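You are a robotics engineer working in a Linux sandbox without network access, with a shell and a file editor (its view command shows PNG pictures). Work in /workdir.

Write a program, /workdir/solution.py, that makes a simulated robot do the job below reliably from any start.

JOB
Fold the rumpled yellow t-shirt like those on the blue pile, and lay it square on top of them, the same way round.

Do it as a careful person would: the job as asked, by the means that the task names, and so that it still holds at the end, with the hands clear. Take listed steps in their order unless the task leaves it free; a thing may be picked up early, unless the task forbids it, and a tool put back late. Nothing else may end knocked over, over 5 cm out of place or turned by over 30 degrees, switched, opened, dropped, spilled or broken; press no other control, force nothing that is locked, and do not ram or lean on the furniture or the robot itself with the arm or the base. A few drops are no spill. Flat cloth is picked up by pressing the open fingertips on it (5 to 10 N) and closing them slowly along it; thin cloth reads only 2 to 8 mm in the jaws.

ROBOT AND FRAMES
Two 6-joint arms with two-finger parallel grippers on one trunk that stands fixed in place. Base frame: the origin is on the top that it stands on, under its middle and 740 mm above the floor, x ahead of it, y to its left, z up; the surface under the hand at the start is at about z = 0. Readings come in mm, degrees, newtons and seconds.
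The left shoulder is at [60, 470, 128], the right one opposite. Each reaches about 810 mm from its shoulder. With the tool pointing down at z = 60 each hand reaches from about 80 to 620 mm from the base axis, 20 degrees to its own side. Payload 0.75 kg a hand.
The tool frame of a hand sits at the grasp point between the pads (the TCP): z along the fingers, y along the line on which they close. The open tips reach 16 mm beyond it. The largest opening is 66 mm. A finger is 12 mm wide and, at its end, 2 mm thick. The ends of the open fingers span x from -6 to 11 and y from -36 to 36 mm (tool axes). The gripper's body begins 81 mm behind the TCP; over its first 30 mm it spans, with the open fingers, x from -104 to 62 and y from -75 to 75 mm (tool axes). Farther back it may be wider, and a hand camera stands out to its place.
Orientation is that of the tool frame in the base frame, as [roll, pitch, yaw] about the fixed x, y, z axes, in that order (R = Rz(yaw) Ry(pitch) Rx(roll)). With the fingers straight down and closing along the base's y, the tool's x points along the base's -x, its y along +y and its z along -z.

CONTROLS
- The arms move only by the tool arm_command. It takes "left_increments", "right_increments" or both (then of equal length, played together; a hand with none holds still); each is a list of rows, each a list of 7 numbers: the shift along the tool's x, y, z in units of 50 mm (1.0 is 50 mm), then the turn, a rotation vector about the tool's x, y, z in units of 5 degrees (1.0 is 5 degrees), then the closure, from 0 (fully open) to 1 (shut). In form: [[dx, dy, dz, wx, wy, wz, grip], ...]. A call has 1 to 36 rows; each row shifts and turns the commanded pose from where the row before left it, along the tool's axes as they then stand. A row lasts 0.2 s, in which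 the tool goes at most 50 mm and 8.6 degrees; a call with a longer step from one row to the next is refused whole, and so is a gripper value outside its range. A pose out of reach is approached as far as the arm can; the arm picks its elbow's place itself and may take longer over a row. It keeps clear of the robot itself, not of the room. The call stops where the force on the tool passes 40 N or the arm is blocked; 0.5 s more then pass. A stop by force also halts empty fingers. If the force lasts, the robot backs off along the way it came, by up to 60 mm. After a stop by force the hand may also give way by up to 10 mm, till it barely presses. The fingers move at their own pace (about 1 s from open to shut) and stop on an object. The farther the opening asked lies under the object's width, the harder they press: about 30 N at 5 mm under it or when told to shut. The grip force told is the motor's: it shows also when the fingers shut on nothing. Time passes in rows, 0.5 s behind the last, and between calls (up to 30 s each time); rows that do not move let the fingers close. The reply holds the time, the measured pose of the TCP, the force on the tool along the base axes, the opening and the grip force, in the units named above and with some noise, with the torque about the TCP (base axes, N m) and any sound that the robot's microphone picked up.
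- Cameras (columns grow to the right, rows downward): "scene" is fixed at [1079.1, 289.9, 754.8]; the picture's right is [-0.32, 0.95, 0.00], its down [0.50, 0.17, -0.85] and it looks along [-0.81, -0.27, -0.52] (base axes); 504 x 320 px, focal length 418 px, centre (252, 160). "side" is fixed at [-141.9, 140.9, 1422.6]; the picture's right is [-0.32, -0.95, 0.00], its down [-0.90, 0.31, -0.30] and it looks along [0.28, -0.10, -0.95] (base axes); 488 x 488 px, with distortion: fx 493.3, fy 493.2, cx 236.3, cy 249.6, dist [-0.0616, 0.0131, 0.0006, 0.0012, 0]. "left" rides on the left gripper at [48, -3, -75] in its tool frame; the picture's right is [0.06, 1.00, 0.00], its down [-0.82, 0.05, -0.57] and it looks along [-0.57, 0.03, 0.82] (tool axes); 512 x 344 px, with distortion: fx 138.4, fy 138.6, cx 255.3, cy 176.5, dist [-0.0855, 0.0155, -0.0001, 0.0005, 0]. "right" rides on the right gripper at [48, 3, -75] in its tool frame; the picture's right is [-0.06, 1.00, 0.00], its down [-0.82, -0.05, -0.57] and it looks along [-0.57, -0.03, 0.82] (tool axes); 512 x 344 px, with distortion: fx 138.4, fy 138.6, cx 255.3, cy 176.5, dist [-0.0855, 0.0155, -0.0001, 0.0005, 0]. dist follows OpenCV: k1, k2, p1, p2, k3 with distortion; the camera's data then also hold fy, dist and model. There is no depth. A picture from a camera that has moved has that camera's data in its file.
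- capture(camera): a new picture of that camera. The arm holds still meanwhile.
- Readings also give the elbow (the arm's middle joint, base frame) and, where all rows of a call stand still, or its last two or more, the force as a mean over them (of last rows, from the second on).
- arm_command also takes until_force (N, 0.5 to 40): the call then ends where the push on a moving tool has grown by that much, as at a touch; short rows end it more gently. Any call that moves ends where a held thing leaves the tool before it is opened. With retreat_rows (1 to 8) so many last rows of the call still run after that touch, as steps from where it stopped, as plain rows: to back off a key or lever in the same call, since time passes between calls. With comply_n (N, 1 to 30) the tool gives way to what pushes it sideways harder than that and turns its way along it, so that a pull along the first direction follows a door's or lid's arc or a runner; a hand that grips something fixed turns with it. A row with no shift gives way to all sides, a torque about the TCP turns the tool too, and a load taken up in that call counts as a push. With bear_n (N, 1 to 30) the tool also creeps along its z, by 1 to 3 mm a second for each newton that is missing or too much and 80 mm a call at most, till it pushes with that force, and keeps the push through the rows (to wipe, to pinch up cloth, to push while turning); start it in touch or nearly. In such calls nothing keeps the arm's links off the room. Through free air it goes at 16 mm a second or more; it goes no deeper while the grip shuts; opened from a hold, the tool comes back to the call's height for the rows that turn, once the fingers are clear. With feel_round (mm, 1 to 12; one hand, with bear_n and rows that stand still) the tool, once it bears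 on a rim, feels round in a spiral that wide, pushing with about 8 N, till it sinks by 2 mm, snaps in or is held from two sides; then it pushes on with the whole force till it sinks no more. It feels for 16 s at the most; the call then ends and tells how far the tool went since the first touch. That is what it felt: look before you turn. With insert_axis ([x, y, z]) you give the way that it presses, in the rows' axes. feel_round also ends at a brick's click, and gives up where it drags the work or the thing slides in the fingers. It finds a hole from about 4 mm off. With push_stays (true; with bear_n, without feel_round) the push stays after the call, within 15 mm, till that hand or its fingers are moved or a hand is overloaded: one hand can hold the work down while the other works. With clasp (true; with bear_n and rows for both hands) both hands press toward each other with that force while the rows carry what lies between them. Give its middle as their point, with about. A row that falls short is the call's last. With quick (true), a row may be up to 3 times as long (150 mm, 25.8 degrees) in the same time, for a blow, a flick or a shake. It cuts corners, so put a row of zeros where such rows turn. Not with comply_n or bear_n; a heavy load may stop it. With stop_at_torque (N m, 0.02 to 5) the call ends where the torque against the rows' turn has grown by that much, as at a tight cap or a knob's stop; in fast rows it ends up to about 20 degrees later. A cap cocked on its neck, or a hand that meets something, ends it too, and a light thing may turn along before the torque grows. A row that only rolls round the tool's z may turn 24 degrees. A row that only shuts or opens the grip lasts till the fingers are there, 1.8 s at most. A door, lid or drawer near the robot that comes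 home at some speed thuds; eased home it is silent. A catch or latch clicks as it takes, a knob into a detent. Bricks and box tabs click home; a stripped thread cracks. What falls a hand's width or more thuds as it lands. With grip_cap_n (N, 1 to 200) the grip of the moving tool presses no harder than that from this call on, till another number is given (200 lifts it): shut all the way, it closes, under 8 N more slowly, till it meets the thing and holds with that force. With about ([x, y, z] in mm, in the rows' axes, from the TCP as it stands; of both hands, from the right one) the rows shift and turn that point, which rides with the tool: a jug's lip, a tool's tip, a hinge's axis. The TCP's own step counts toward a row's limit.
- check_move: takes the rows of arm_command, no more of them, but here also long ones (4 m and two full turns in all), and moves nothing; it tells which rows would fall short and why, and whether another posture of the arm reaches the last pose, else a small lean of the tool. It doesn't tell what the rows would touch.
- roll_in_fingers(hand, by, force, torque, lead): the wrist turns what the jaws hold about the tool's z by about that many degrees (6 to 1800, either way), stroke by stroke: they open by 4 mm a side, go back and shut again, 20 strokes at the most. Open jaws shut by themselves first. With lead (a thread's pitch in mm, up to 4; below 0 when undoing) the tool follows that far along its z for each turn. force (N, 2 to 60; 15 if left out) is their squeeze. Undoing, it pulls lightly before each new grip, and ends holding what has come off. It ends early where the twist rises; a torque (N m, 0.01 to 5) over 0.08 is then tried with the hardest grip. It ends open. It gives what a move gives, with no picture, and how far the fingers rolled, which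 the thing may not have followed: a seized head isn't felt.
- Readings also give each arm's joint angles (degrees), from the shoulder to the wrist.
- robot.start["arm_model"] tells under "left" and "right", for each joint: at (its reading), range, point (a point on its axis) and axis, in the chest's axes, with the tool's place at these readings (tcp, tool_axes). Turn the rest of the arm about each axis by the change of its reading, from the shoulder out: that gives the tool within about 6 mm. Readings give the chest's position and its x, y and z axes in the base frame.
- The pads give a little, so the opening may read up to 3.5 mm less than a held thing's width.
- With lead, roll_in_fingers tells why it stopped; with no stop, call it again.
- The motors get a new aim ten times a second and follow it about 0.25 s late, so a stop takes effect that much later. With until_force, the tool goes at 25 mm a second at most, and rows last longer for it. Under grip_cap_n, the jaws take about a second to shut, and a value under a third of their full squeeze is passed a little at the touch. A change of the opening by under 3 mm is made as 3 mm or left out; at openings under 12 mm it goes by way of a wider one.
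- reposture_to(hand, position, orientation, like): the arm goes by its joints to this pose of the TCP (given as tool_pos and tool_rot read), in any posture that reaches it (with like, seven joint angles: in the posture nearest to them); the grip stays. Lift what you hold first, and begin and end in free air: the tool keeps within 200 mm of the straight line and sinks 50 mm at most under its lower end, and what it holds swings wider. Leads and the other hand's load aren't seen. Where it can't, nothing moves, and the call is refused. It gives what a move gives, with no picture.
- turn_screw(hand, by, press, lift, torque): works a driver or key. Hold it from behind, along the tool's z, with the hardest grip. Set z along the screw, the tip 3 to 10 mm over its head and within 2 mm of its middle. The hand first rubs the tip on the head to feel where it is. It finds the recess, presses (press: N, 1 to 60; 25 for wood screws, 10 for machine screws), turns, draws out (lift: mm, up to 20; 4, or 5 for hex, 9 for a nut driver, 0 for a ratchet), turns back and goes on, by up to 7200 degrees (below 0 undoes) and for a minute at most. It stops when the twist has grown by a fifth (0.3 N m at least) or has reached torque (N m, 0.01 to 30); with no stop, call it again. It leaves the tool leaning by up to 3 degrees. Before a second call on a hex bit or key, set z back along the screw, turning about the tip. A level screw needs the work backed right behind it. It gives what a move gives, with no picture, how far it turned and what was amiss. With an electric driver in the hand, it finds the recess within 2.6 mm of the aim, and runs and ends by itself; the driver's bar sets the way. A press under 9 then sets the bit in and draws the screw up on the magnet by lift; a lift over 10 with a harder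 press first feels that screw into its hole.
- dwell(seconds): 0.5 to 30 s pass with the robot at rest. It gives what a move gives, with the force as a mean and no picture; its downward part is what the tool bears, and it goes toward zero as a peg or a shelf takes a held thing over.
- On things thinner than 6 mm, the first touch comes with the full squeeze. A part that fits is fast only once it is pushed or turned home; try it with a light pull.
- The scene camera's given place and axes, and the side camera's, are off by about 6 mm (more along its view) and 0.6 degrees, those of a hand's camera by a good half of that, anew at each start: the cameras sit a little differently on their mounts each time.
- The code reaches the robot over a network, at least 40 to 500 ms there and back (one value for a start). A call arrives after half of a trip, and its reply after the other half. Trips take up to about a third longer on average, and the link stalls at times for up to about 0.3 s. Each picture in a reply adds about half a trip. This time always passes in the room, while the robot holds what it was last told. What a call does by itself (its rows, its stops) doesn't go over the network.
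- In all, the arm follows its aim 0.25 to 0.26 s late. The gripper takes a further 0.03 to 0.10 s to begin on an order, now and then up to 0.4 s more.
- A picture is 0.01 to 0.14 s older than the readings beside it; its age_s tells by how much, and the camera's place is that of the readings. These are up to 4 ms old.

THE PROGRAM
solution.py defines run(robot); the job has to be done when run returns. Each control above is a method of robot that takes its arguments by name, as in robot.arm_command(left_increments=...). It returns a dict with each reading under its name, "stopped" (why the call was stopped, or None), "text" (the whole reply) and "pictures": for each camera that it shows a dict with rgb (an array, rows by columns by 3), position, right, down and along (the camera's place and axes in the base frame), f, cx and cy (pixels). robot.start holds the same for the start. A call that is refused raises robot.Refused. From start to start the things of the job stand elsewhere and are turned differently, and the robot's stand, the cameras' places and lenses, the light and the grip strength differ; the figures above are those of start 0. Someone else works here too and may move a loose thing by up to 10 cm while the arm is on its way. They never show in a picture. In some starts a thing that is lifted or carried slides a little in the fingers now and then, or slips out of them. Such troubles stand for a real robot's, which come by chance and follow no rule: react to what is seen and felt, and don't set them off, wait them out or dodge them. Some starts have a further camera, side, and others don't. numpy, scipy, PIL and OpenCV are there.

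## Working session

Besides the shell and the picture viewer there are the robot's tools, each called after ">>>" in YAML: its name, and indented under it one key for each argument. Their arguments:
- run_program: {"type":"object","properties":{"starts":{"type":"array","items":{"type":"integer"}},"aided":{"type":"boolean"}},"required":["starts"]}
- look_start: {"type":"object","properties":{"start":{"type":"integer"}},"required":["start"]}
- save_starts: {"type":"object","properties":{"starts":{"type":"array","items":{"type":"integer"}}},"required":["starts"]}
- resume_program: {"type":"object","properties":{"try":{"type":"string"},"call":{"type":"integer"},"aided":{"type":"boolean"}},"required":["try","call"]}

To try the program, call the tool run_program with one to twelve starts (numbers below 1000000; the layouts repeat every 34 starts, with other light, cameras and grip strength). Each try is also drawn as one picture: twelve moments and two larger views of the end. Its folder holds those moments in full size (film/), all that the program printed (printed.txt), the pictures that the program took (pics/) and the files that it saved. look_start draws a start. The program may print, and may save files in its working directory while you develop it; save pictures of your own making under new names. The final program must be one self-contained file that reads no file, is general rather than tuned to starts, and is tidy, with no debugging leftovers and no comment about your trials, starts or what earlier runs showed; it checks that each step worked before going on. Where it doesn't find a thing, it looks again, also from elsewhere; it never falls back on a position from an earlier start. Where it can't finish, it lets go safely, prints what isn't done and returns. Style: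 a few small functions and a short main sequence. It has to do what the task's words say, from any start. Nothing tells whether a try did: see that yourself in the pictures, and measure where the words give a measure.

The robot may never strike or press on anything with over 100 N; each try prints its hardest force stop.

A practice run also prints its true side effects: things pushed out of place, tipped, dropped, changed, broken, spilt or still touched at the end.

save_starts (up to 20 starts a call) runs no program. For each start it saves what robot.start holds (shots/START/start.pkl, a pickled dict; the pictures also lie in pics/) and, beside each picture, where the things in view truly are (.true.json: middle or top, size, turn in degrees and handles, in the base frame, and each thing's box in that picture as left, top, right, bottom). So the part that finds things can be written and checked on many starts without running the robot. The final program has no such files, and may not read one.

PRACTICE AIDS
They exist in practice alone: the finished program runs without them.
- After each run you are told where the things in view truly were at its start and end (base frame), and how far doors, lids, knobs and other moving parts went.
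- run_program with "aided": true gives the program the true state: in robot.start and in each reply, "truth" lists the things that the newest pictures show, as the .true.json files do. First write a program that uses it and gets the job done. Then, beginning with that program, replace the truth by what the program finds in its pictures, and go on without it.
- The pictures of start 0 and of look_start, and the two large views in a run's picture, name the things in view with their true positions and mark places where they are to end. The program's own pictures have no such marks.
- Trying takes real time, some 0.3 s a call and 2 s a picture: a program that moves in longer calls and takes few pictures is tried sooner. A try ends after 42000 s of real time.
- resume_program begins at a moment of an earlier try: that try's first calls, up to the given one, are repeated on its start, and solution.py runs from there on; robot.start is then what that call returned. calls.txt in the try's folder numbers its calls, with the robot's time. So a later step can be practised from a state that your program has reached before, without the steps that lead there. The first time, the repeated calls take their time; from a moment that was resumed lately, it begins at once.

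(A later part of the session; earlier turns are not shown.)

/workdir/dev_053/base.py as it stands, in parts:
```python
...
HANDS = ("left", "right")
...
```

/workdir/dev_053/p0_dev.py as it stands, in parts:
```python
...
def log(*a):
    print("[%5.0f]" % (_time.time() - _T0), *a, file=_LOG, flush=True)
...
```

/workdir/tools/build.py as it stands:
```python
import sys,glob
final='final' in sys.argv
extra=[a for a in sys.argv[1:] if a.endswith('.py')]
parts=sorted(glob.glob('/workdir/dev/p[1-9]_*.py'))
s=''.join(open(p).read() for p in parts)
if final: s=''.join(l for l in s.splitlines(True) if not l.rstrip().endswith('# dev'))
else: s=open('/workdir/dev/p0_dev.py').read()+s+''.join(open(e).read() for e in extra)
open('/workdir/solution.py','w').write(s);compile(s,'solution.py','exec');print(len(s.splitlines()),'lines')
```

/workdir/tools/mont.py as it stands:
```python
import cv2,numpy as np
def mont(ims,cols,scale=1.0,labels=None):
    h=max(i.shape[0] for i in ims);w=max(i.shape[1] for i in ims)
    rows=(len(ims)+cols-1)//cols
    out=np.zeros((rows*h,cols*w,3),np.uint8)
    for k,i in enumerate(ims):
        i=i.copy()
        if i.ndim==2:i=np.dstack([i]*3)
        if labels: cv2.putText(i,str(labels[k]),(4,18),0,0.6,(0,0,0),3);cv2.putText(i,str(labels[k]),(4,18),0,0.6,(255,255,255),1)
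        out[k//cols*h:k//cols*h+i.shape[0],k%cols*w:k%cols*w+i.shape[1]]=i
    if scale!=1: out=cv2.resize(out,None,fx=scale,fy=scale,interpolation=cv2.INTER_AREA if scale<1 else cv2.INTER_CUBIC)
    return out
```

View /workdir/view/b.png

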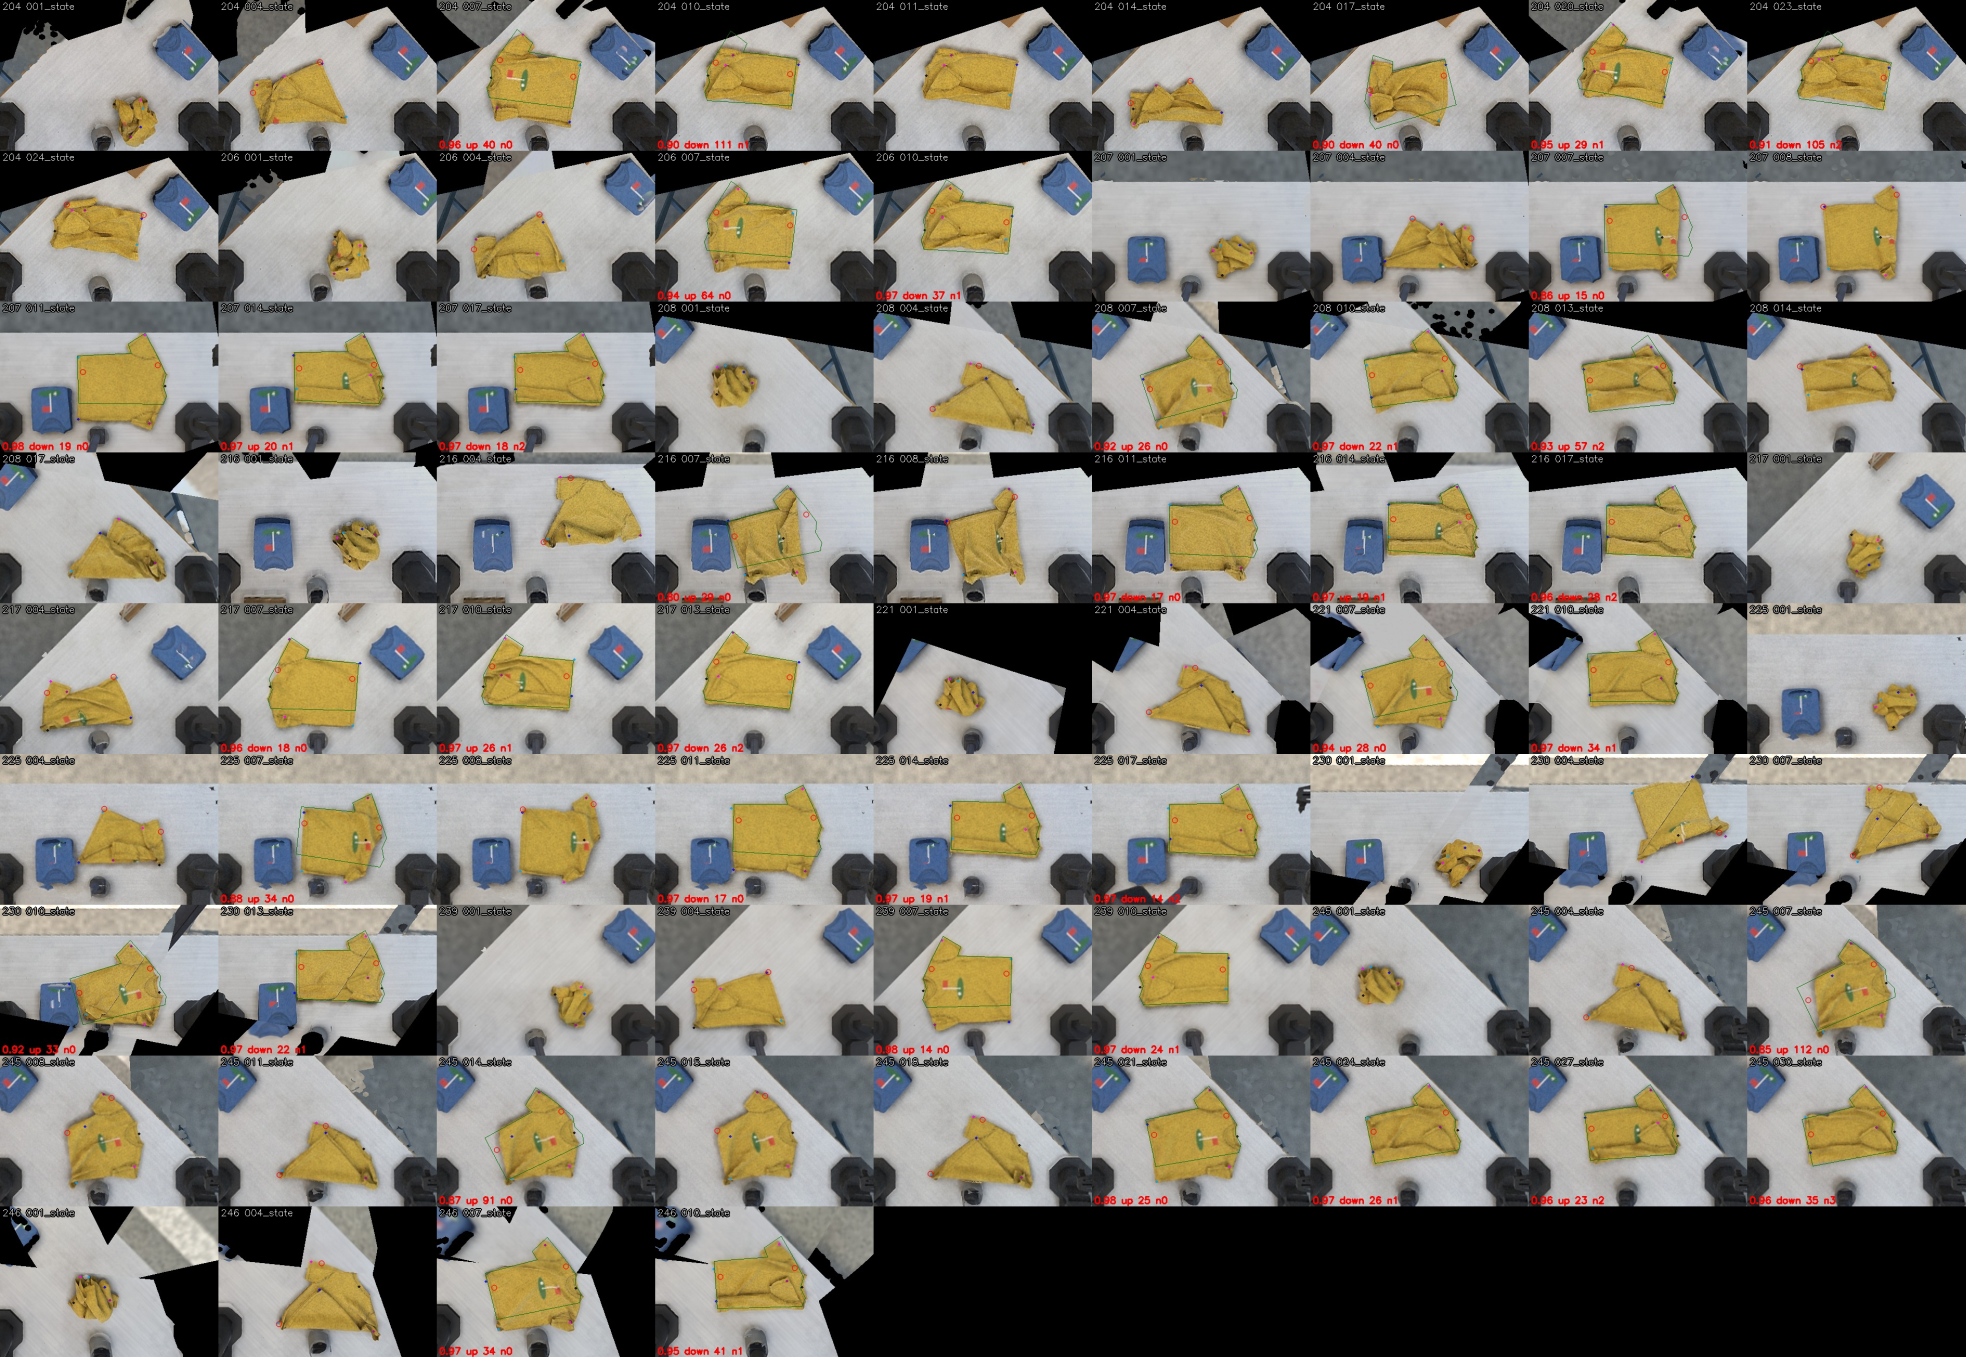

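View /workdir/view/a.png

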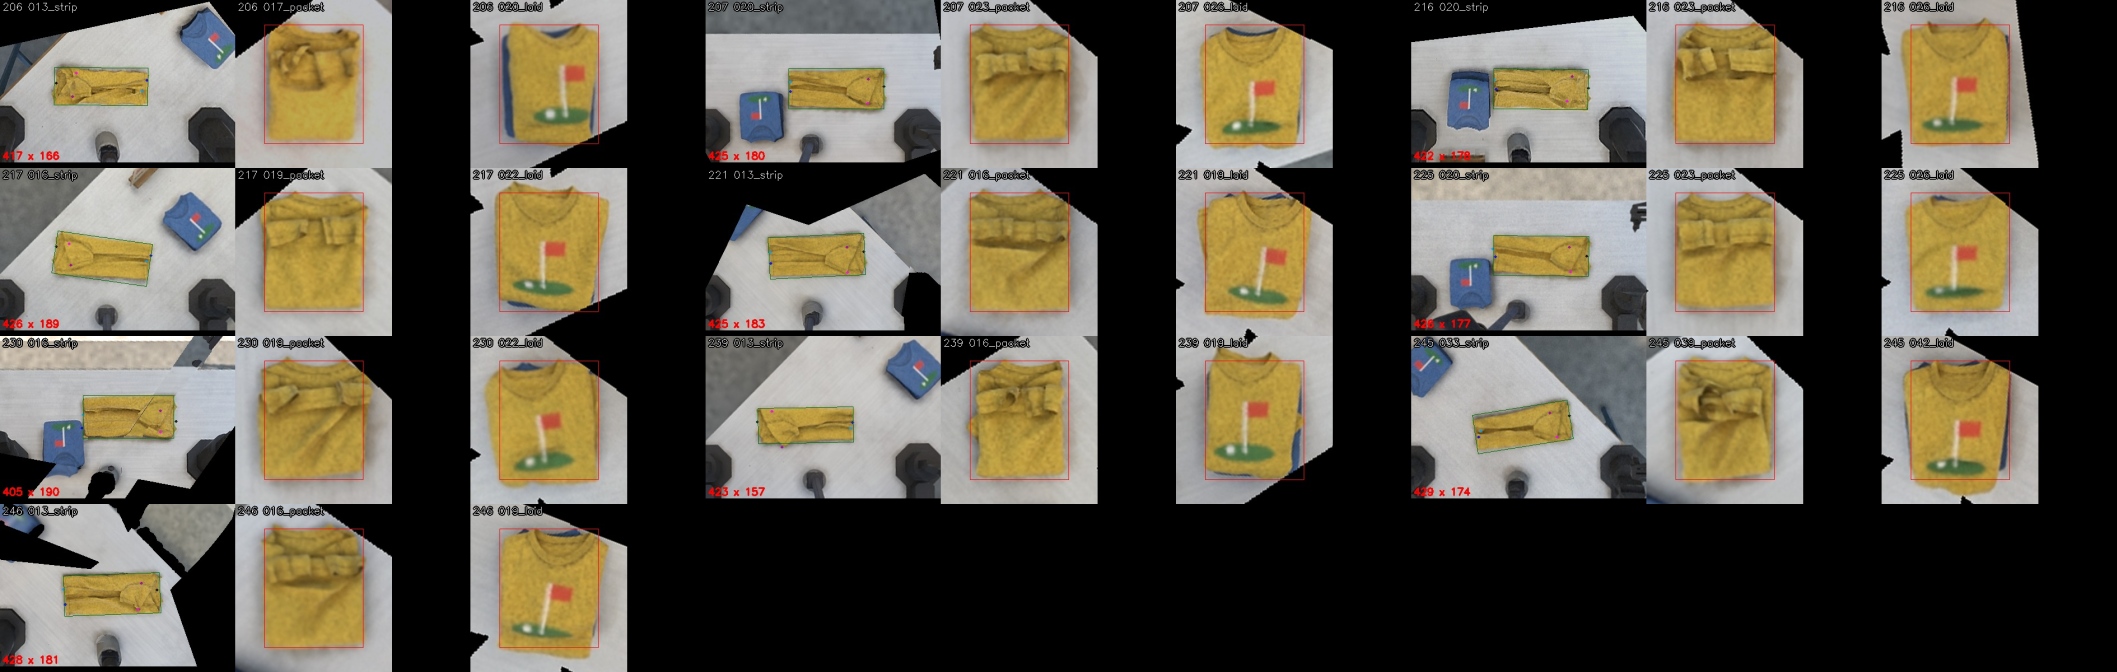

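```bash
cd /workdir; cat > work/fs.py <<'EOF'
import sys,glob,re,numpy as np
np.set_printoptions(precision=0,suppress=True,linewidth=200)
A=(0,1,2,5,6,9,10,13,15,18,19,25,31)
for r in sys.argv[1:]:
  for d in sorted(glob.glob('/workdir/runs/%s_start*'%r),key=lambda d:int(d.split('start')[1])):
    s=int(d.split('start')[1]); far=-1 if s%34 in A else 1; L=[l[8:].strip() for l in open(d+'/log.txt')]
    for i,l in enumerate(L):
        if not l.startswith('strip'): continue
        j=max(k for k in range(i) if L[k].startswith('state')); n=list(map(float,re.findall(r'-?[\d.]+',L[j]))); o=np.array(n[3:5]); a=np.radians(n[5]); M=np.array([[np.cos(a),np.sin(a)],[-np.sin(a)*far,np.cos(a)*far]])
        f=lambda p:((np.array(p)[...,:2]-o)@M.T).round().astype(int)
        T=[np.array(re.findall(r'-?[\d.]+',x)[:15],float).reshape(5,3) for x in L[j:i] if x.startswith('truth')]; b,e=f(T[0]),f(T[-1]); h=b[:2,1].argmax(); sl=2+b[2:4,1].argmax()
        k=max(k for k in range(j,i) if L[k].startswith('closed')); pos=lambda x:{q:np.array(eval(p)) for q,p in re.findall(r'\| (\w) (\[[^\]]*\])',x)}; hh,sh=('l','r') if far>0 else ('r','l')
        p0,p1=pos(L[k-1]),pos(L[k+1]); g=dict(zip('lr',re.findall(r' w([\d.]+)',L[k+1])))
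        sk=[x for x in L if x.startswith('skew')]; si=[x for x in L[j:i] if x.startswith('sight')][-1]; si=dict(zip(re.findall(r"'(\w)\w+'",si),np.array(re.findall(r'-?\d+\.\d*',si),float).reshape(-1,2)@M.T))
        print(s,'ABC'[0 if far<0 else 2 if s%34 in (3,12,21,26,27,28) else 1],'w',re.findall(r'\d+',l)[1],'near',re.findall(r'\d+',[x for x in L[j:i] if x.startswith('crease')][0])[2:],'| S',b[sl],'hand',f(p0[sh]),f(p1[sh]),'S',e[sl],g[sh],si[sh],'| H',b[h],f(p0[hh]),f(p1[hh]),e[h],g[hh],si[hh],'| N',b[4],e[4]-b[4])
EOF
python work/fs.py 052 053 | tr -s ' ' | sed "s/\[ /[/g; s/'//g"
```

```text
15 A w 169 near [82, 82] | S [339 260] hand [323 251] [331 -19] S [337 -37] 1.8 [-10. 5.] | H [-3 158] [24 158] [20 64] [-7 36] 2.9 [3. 15.] | N [414 18] [2 16]
18 A w 170 near [74, 92] | S [304 224] hand [292 218] [309 -62] S [312 -87] 3.6 [-0. -7.] | H [-23 145] [12 139] [10 52] [-18 27] 2.2 [9. -20.] | N [402 -5] [-2 11]
19 A w 169 near [70, 84] | S [316 231] hand [299 218] [319 -36] S [323 -50] 2.9 [-3. -2.] | H [-8 128] [19 141] [14 55] [-8 51] 3.9 [2. -8.] | N [411 0] [-4 8]
20 B w 178 near [90, 75] | S [327 243] hand [304 238] [318 -23] S [336 -39] 2.2 [-8. 0.] | H [-5 139] [27 147] [19 34] [-5 34] 2.2 [5. -0.] | N [422 10] [-3 15]
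22 B w 169 near [90, 97] | S [322 239] hand [309 225] [326 -52] S [334 -62] 1.9 [2. 0.] | H [-8 145] [23 145] [17 35] [-3 18] 2.3 [-5. 5.] | N [414 2] [-2 17]
23 B w 180 near [93, 97] | S [339 238] hand [320 228] [334 -47] S [346 -65] 2.6 [0. 0.] | H [-1 155] [31 145] [25 30] [-1 3] 3.0 [12. -6.] | N [421 -9] [-1 13]
27 C w 175 near [78, 88] | S [319 236] hand [300 226] [320 -53] S [337 -69] 2.7 [5. -0.] | H [-6 136] [16 139] [8 43] [-6 25] 2.7 [-10. 0.] | N [416 -1] [-4 17]
28 C w 177 near [74, 90] | S [344 266] hand [327 256] [335 -15] S [337 -50] 3.3 [-6. 22.] | H [7 159] [33 160] [29 78] [11 61] 3.3 [27. 1.] | N [429 17] [-3 17]
29 B w 174 near [68, 87] | S [327 228] hand [300 223] [320 -44] S [344 -61] 3.2 [-0. -2.] | H [-3 138] [16 137] [13 45] [-5 16] 3.1 [9. -26.] | N [417 -10] [-4 15]
206 A w 166 near [65, 77] | S [308 215] hand [300 211] [319 -15] S [327 -40] 3.7 [0. 0.] | H [-1 113] [25 139] [17 50] [3 68] 2.4 [-1. -10.] | N [409 3] [-2 10]
207 C w 180 near [74, 100] | S [332 236] hand [307 227] [322 -46] S [343 -66] 2.5 [0. 0.] | H [0 143] [28 144] [23 50] [1 42] 2.2 [2. -5.] | N [421 -9] [-3 17]
216 C w 178 near [72, 82] | S [318 244] hand [305 235] [322 -30] S [322 -38] 2.2 [8. -0.] | H [4 156] [26 154] [18 57] [-2 57] 2.4 [0. 2.] | N [421 7] [-3 13]
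217 A w 189 near [74, 99] | S [326 247] hand [295 241] [308 -42] S [336 -50] 2.0 [-2. 3.] | H [-10 156] [24 154] [18 68] [-10 47] 2.2 [4. 9.] | N [417 8] [-3 12]
221 B w 184 near [91, 98] | S [326 235] hand [309 225] [329 -58] S [337 -82] 2.7 [0. 0.] | H [1 131] [18 126] [13 35] [-3 25] 2.1 [-3. -5.] | N [417 -7] [-2 12]
225 C w 177 near [74, 92] | S [328 230] hand [306 223] [323 -47] S [337 -64] 2.4 [-5. 0.] | H [-7 139] [24 138] [17 44] [-10 39] 2.2 [2. -10.] | N [413 -14] [-3 19]
230 C w 190 near [76, 85] | S [333 229] hand [308 227] [325 -32] S [339 -49] 2.3 [0. 0.] | H [-2 142] [14 142] [6 35] [-6 28] 2.1 [-5. -8.] | N [410 -22] [-1 20]
239 A w 158 near [78, 93] | S [334 234] hand [309 226] [324 -48] S [310 -106] 2.2 [-2. -2.] | H [-4 136] [24 135] [17 35] [-3 4] 2.6 [5. -8.] | N [422 -5] [-2 13]
245 B w 175 near [61, 97] | S [333 239] hand [306 233] [326 -47] S [345 -70] 2.2 [-2. 1.] | H [20 163] [23 162] [18 55] [20 33] 1.3 [-1. 5.] | N [419 -1] [2 11]
246 B w 181 near [84, 91] | S [317 218] hand [297 211] [314 -38] S [318 -72] 3.1 [-0. -5.] | H [-4 119] [11 139] [3 30] [-7 41] 2.0 [-5. -2.] | N [412 3] [-2 4]
```

```bash
cd /workdir; cat > tools/laid2.py <<'EOF'
import sys,glob,re,numpy as np,cv2
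sys.path.insert(0,'/workdir/tools')
from mont import mont
I=[];N=[]
for r in sys.argv[1:]:
  for d in sorted(glob.glob(f'/workdir/runs/{r}_start*')):
    fs=sorted(glob.glob(d+'/d*_laid.jpg')); k=0
    for l in open(d+'/log.txt'):
        if l[8:].startswith('pile ['): n=list(map(float,re.findall(r'-?[\d.]+',l[8:])[:3]))
        if ' laid [' in l and '{' in l:
            T=eval(l[l.index('{'):]); im=cv2.imread(fs[k]); k+=1
            if T:
                a=np.radians(n[2]); A=np.array([[np.cos(a),np.sin(a)],[-np.sin(a),np.cos(a)]]); f=lambda q:tuple(int(v) for v in (np.array([140,150])-(A@(np.array(q[:2])-n[:2]))[::-1]))
                s,p=T['shirt'],T['pile']; cv2.circle(im,f(s['neck']),4,(0,0,0),-1)
                for c in s['corners']: cv2.circle(im,f(c),3,(255,0,255),-1)
                for c in s['own_corners'][:2]: cv2.circle(im,f(c),3,(255,0,0),-1)
                b=np.radians(p['yaw']+90); B=np.array([[np.cos(b),np.sin(b)],[-np.sin(b),np.cos(b)]])
                cv2.polylines(im,[np.array([f(p['centre'][:2]+np.array(q)@B) for q in ((114.5,94.5),(114.5,-94.5),(-114.5,-94.5),(-114.5,94.5))])],True,(0,160,0),1)
            I.append(im);N.append(d.split('start')[1])
cv2.imwrite('/workdir/view/a.png',mont(I,7,1,N))
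EOF
python tools/laid2.py 052 053; cat > work/mv.py <<'EOF'
import sys,glob,cv2,numpy as np
sys.path.insert(0,'tools')
from mont import mont
I=[];N=[]
for s in (207,217,221,225,239,246):
    d='runs/053_start%d/'%s; a=cv2.imread(sorted(glob.glob(d+'d*state.jpg'))[-1]); b=cv2.imread(glob.glob(d+'d*strip.jpg')[0])
    m=cv2.medianBlur((((a[...,1].astype(int)-a[...,0])>45)*255).astype(np.uint8),5); c=max(cv2.findContours(m,0,1)[0],key=len); cv2.drawContours(b,[c],0,(255,0,0),1); x,y=c[:,0].mean(0).astype(int)
    for im in(a,b): I.append(im[max(y-80,0):y+80,x-100:x+100]);N.append(str(s))
cv2.imwrite('view/b.png',mont(I,4,2.2,N))
EOF
python work/mv.py
```

```text
(no output)
```

View /workdir/view/a.png

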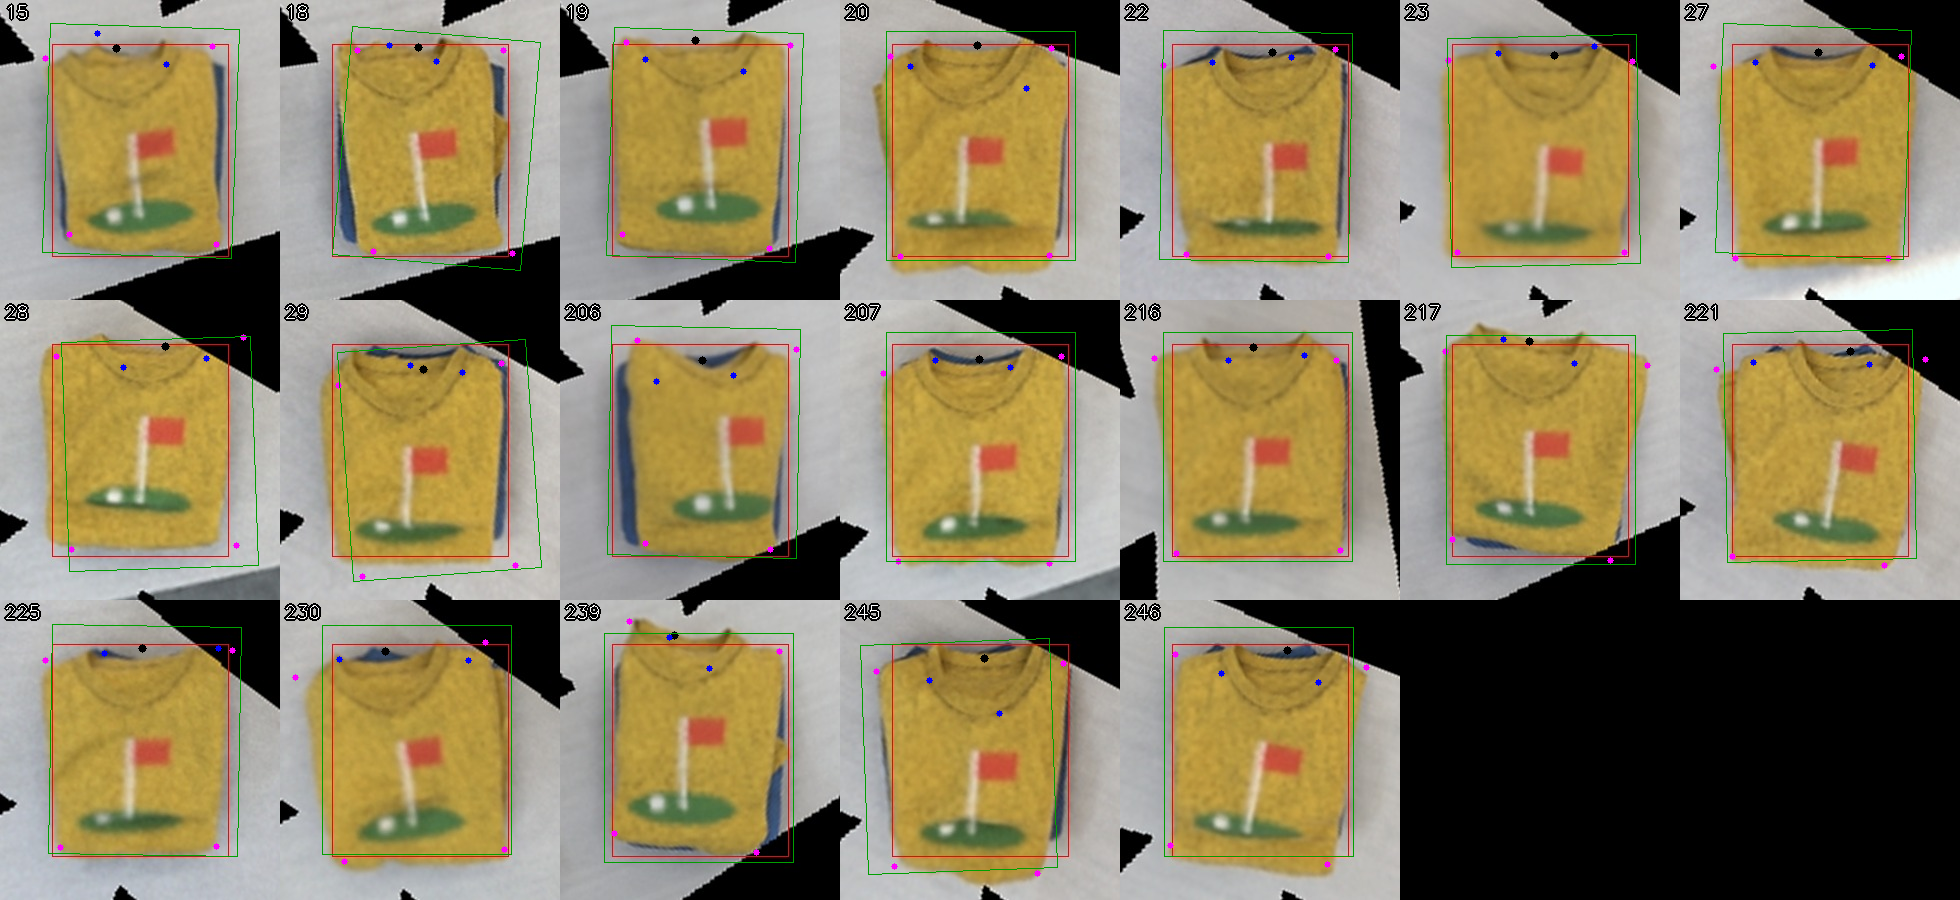

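View /workdir/view/b.png

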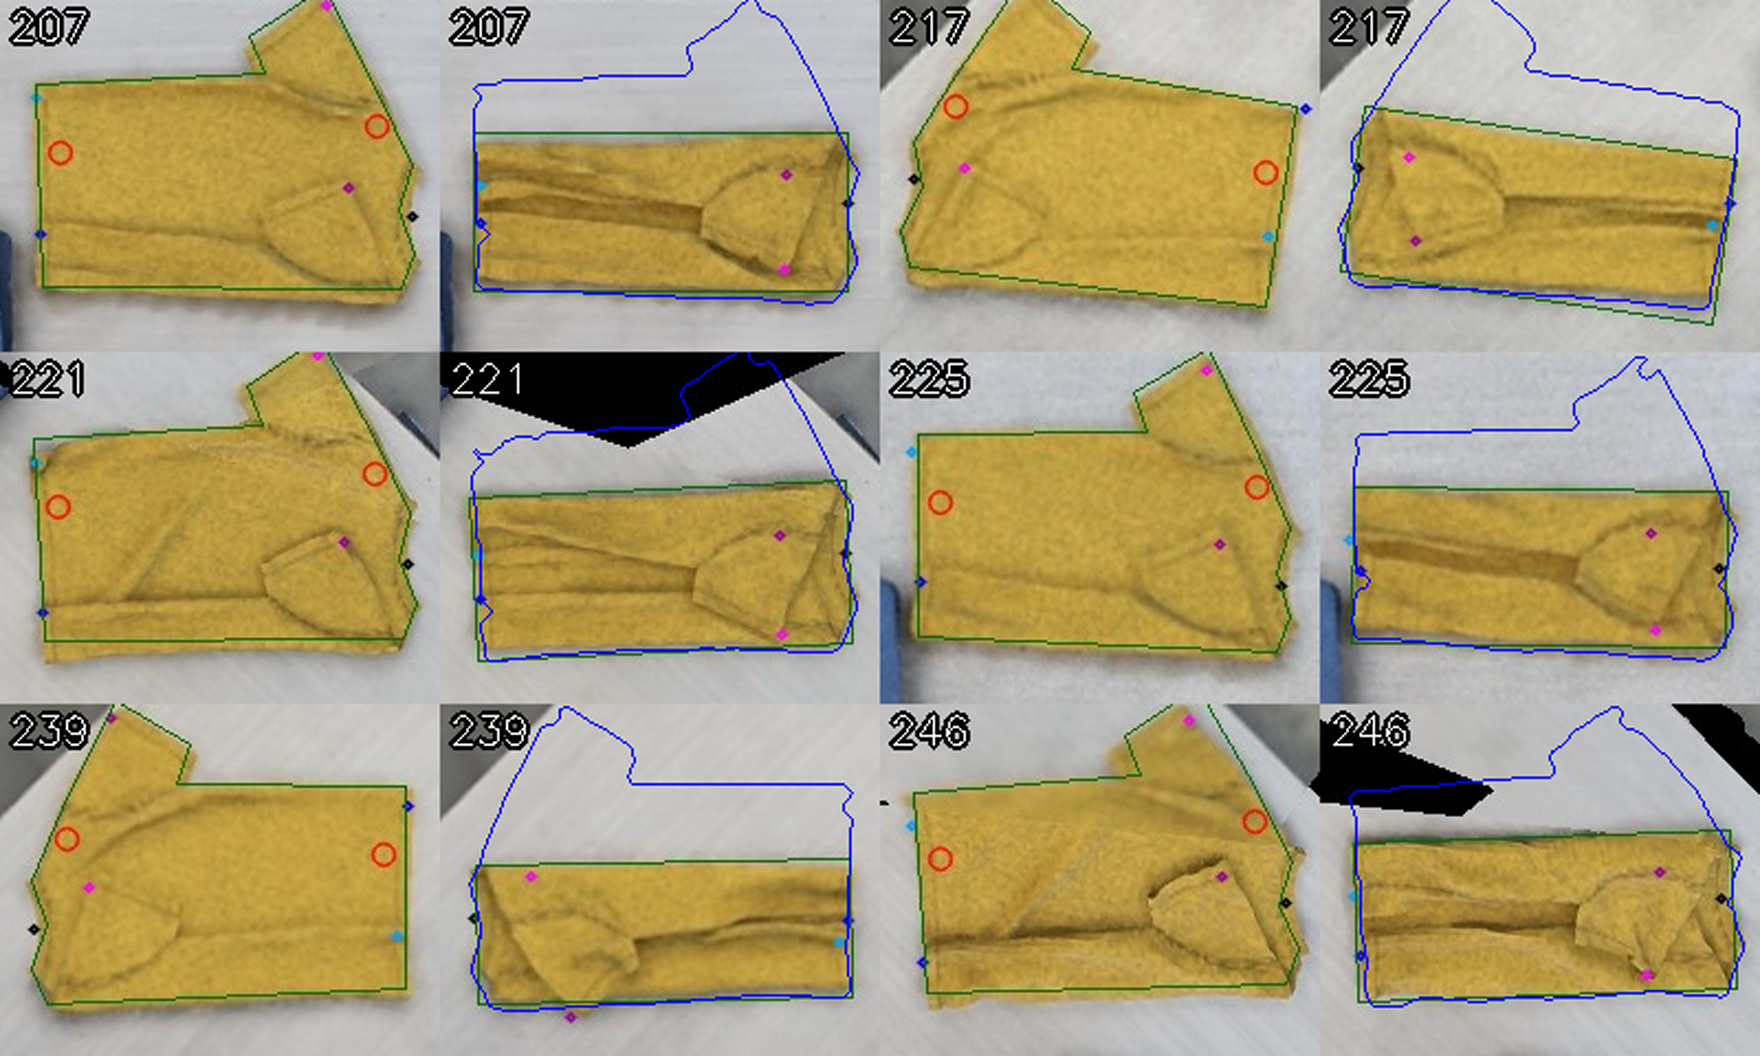

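```bash
cd /workdir; grep -h -A1 "state 0.9.* down 1\|state 0.93.* up 57\|state 0.8[47]" runs/053_start{204,208,245}/log.txt | cut -c9-190; cat > /tmp/x.py <<'EOF'

_lop = lay_on_pile
def lay_on_pile(arms, room, *a):
    mv = arms.move
    def m(*s, **k):
        if len(s) == 4: print("LEAN", [[round(float(np.degrees(np.arcsin(arms.aim[h][1].apply([0, 0, 1])[:2] @ ax)))) for ax in room.pile.axes] for h in HANDS], room.pile.origin.round(), round(room.pile.angle))
        return mv(*s, **k)
    arms.move = m; _lop(arms, room, *a); raise SystemExit
EOF
python tools/build.py /tmp/x.py; for n in 0 1 4 17 3 12; do timeout 200 python tools/sim.py $n 2>&1 | grep LEAN; done; grep -h "^.\{8\}\(pile\|push\)" runs/053_start{246,230,245,239}/log.txt | cut -c9-120
```

```text
state 0.904 down 112 1 [ 213. -188.] 84.0
truth [[339.0, -212.0, 2.0], [195.0, -181.0, 7.0], [337.0, 137.0, 14.0], [384.0, 103.0, 1.0]] [287.0, 223.0, 2.0] 0.67 36.0

state 0.906 down 105 2 [ 194. -191.] 80.0
truth [[326.0, -204.0, 2.0], [200.0, -183.0, 8.0], [364.0, 131.0, 11.0], [365.0, 68.0, 1.0]] [266.0, 212.0, 2.0] 0.6 37.0

state 0.931 up 57 2 [192. 196.] -82.0
truth [[324.0, 213.0, 2.0], [203.0, 183.0, 7.0], [336.0, -137.0, 17.0], [432.0, -113.0, 1.0]] [260.0, -225.0, 2.0] 0.64 28.0

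state 0.846 up 113 0 [110. 169.] -64.0
truth [[310.0, 67.0, 2.0], [39.0, 110.0, 36.0], [117.0, -169.0, 13.0], [466.0, -23.0, 7.0]] [274.0, -192.0, 2.0] 0.73 36.0

state 0.875 up 91 0 [117. 171.] -62.0
truth [[263.0, 115.0, 2.0], [61.0, 115.0, 30.0], [120.0, -163.0, 15.0], [475.0, -15.0, 8.0]] [281.0, -185.0, 2.0] 0.77 44.0
1298 lines
LEAN [[30, -37], [26, 23]] [ 265. -170.] 30
LEAN [[1, 1], [0, -35]] [ 265. -170.] 30
LEAN [[26, -40], [27, 21]] [ 265. -170.] 32
LEAN [[1, 1], [0, -35]] [ 265. -170.] 32
LEAN [[0, 0], [0, -35]] [ 369. -312.] 39
LEAN [[31, 30], [35, -29]] [325. 130.] 157
LEAN [[-2, -32], [0, 1]] [325. 130.] 157
LEAN [[0, -35], [0, 0]] [410. 278.] 147
LEAN [[35, 30], [35, -30]] [325. 150.] 163
LEAN [[35, 21], [30, -38]] [284. 190.] 169
LEAN [[33, 1], [0, 1]] [284. 190.] 169
LEAN [[35, 21], [19, -37]] [237.  88.] 197
pile [519. 412.] 138 [512.0, 414.0, 31.0] 46.0 [518.0, 420.0, 44.0]
pile [518. 412.] 137 [512.0, 414.0, 31.0] 46.0 [518.0, 420.0, 44.0]
push to [418. 279.] 148
pile [416. 271.] 153 [407.0, 274.0, 31.0] 62.0 [407.0, 276.0, 59.0]
push to [345. 130.] 154
pile [349. 128.] 156 [341.0, 129.0, 31.0] 66.0 [345.0, 135.0, 65.0]
push to [425. 275.] 149
pile [431. 264.] 140 [415.0, 272.0, 31.0] 58.0 [414.0, 274.0, 56.0]
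push to [519. 412.] 158
pile [515. 401.] 149 [495.0, 407.0, 31.0] 66.0 [497.0, 412.0, 65.0]
pile [129. 206.] 182 [119.0, 205.0, 31.0] 91.0 [120.0, 213.0, 89.0]
pile [129. 205.] 180 [119.0, 205.0, 31.0] 91.0 [120.0, 213.0, 89.0]
push to [285. 190.] 169
pile [293. 185.] 169 [283.0, 184.0, 31.0] 79.0 [277.0, 202.0, 78.0]
pile [301. 176.] 176 [283.0, 184.0, 31.0] 79.0 [277.0, 202.0, 78.0]
push to [129. 206.] 164
pile [151. 193.] 166 [137.0, 204.0, 31.0] 72.0 [122.0, 223.0, 74.0]
push to [127. 200.] 163
pile [141. 193.] 166 [126.0, 205.0, 31.0] 72.0 [121.0, 223.0, 74.0]
pile [505. 414.] 138 [512.0, 414.0, 31.0] 46.0 [518.0, 420.0, 44.0]
pile [504. 414.] 137 [512.0, 414.0, 31.0] 46.0 [518.0, 420.0, 44.0]
push to [407. 282.] 151
pile [406. 276.] 155 [410.0, 274.0, 31.0] 65.0 [411.0, 278.0, 62.0]
push to [345. 130.] 160
pile [353. 131.] 163 [357.0, 124.0, 31.0] 73.0 [364.0, 133.0, 71.0]
pile [368. 115.] 162 [353.0, 109.0, 31.0] 75.0 [364.0, 134.0, 71.0]
push to [427. 269.] 155
pile [430. 271.] 153 [417.0, 264.0, 31.0] 64.0 [416.0, 273.0, 62.0]
push to [505. 414.] 152
pile [506. 408.] 149 [492.0, 406.0, 31.0] 59.0 [486.0, 412.0, 58.0]
pile [ 485. -445.] 47 [485.0, -441.0, 31.0] -44.0 [491.0, -447.0, -46.0]
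pile [ 485. -445.] 47 [485.0, -441.0, 31.0] -44.0 [491.0, -447.0, -46.0]
push to [ 338. -285.] 38
pile [ 328. -284.] 43 [328.0, -281.0, 31.0] -48.0 [333.0, -287.0, -51.0]
push to [ 245. -150.] 21
pile [ 239. -151.] 24 [240.0, -149.0, 31.0] -66.0 [239.0, -155.0, -67.0]
pile [ 248. -147.] 17 [240.0, -149.0, 31.0] -66.0 [239.0, -155.0, -67.0]
push to [ 339. -318.] 38
pile [ 335. -312.] 29 [327.0, -315.0, 31.0] -54.0 [335.0, -325.0, -55.0]
push to [ 475. -461.] 57
pile [ 469. -454.] 48 [460.0, -458.0, 31.0] -35.0 [462.0, -455.0, -36.0]
```

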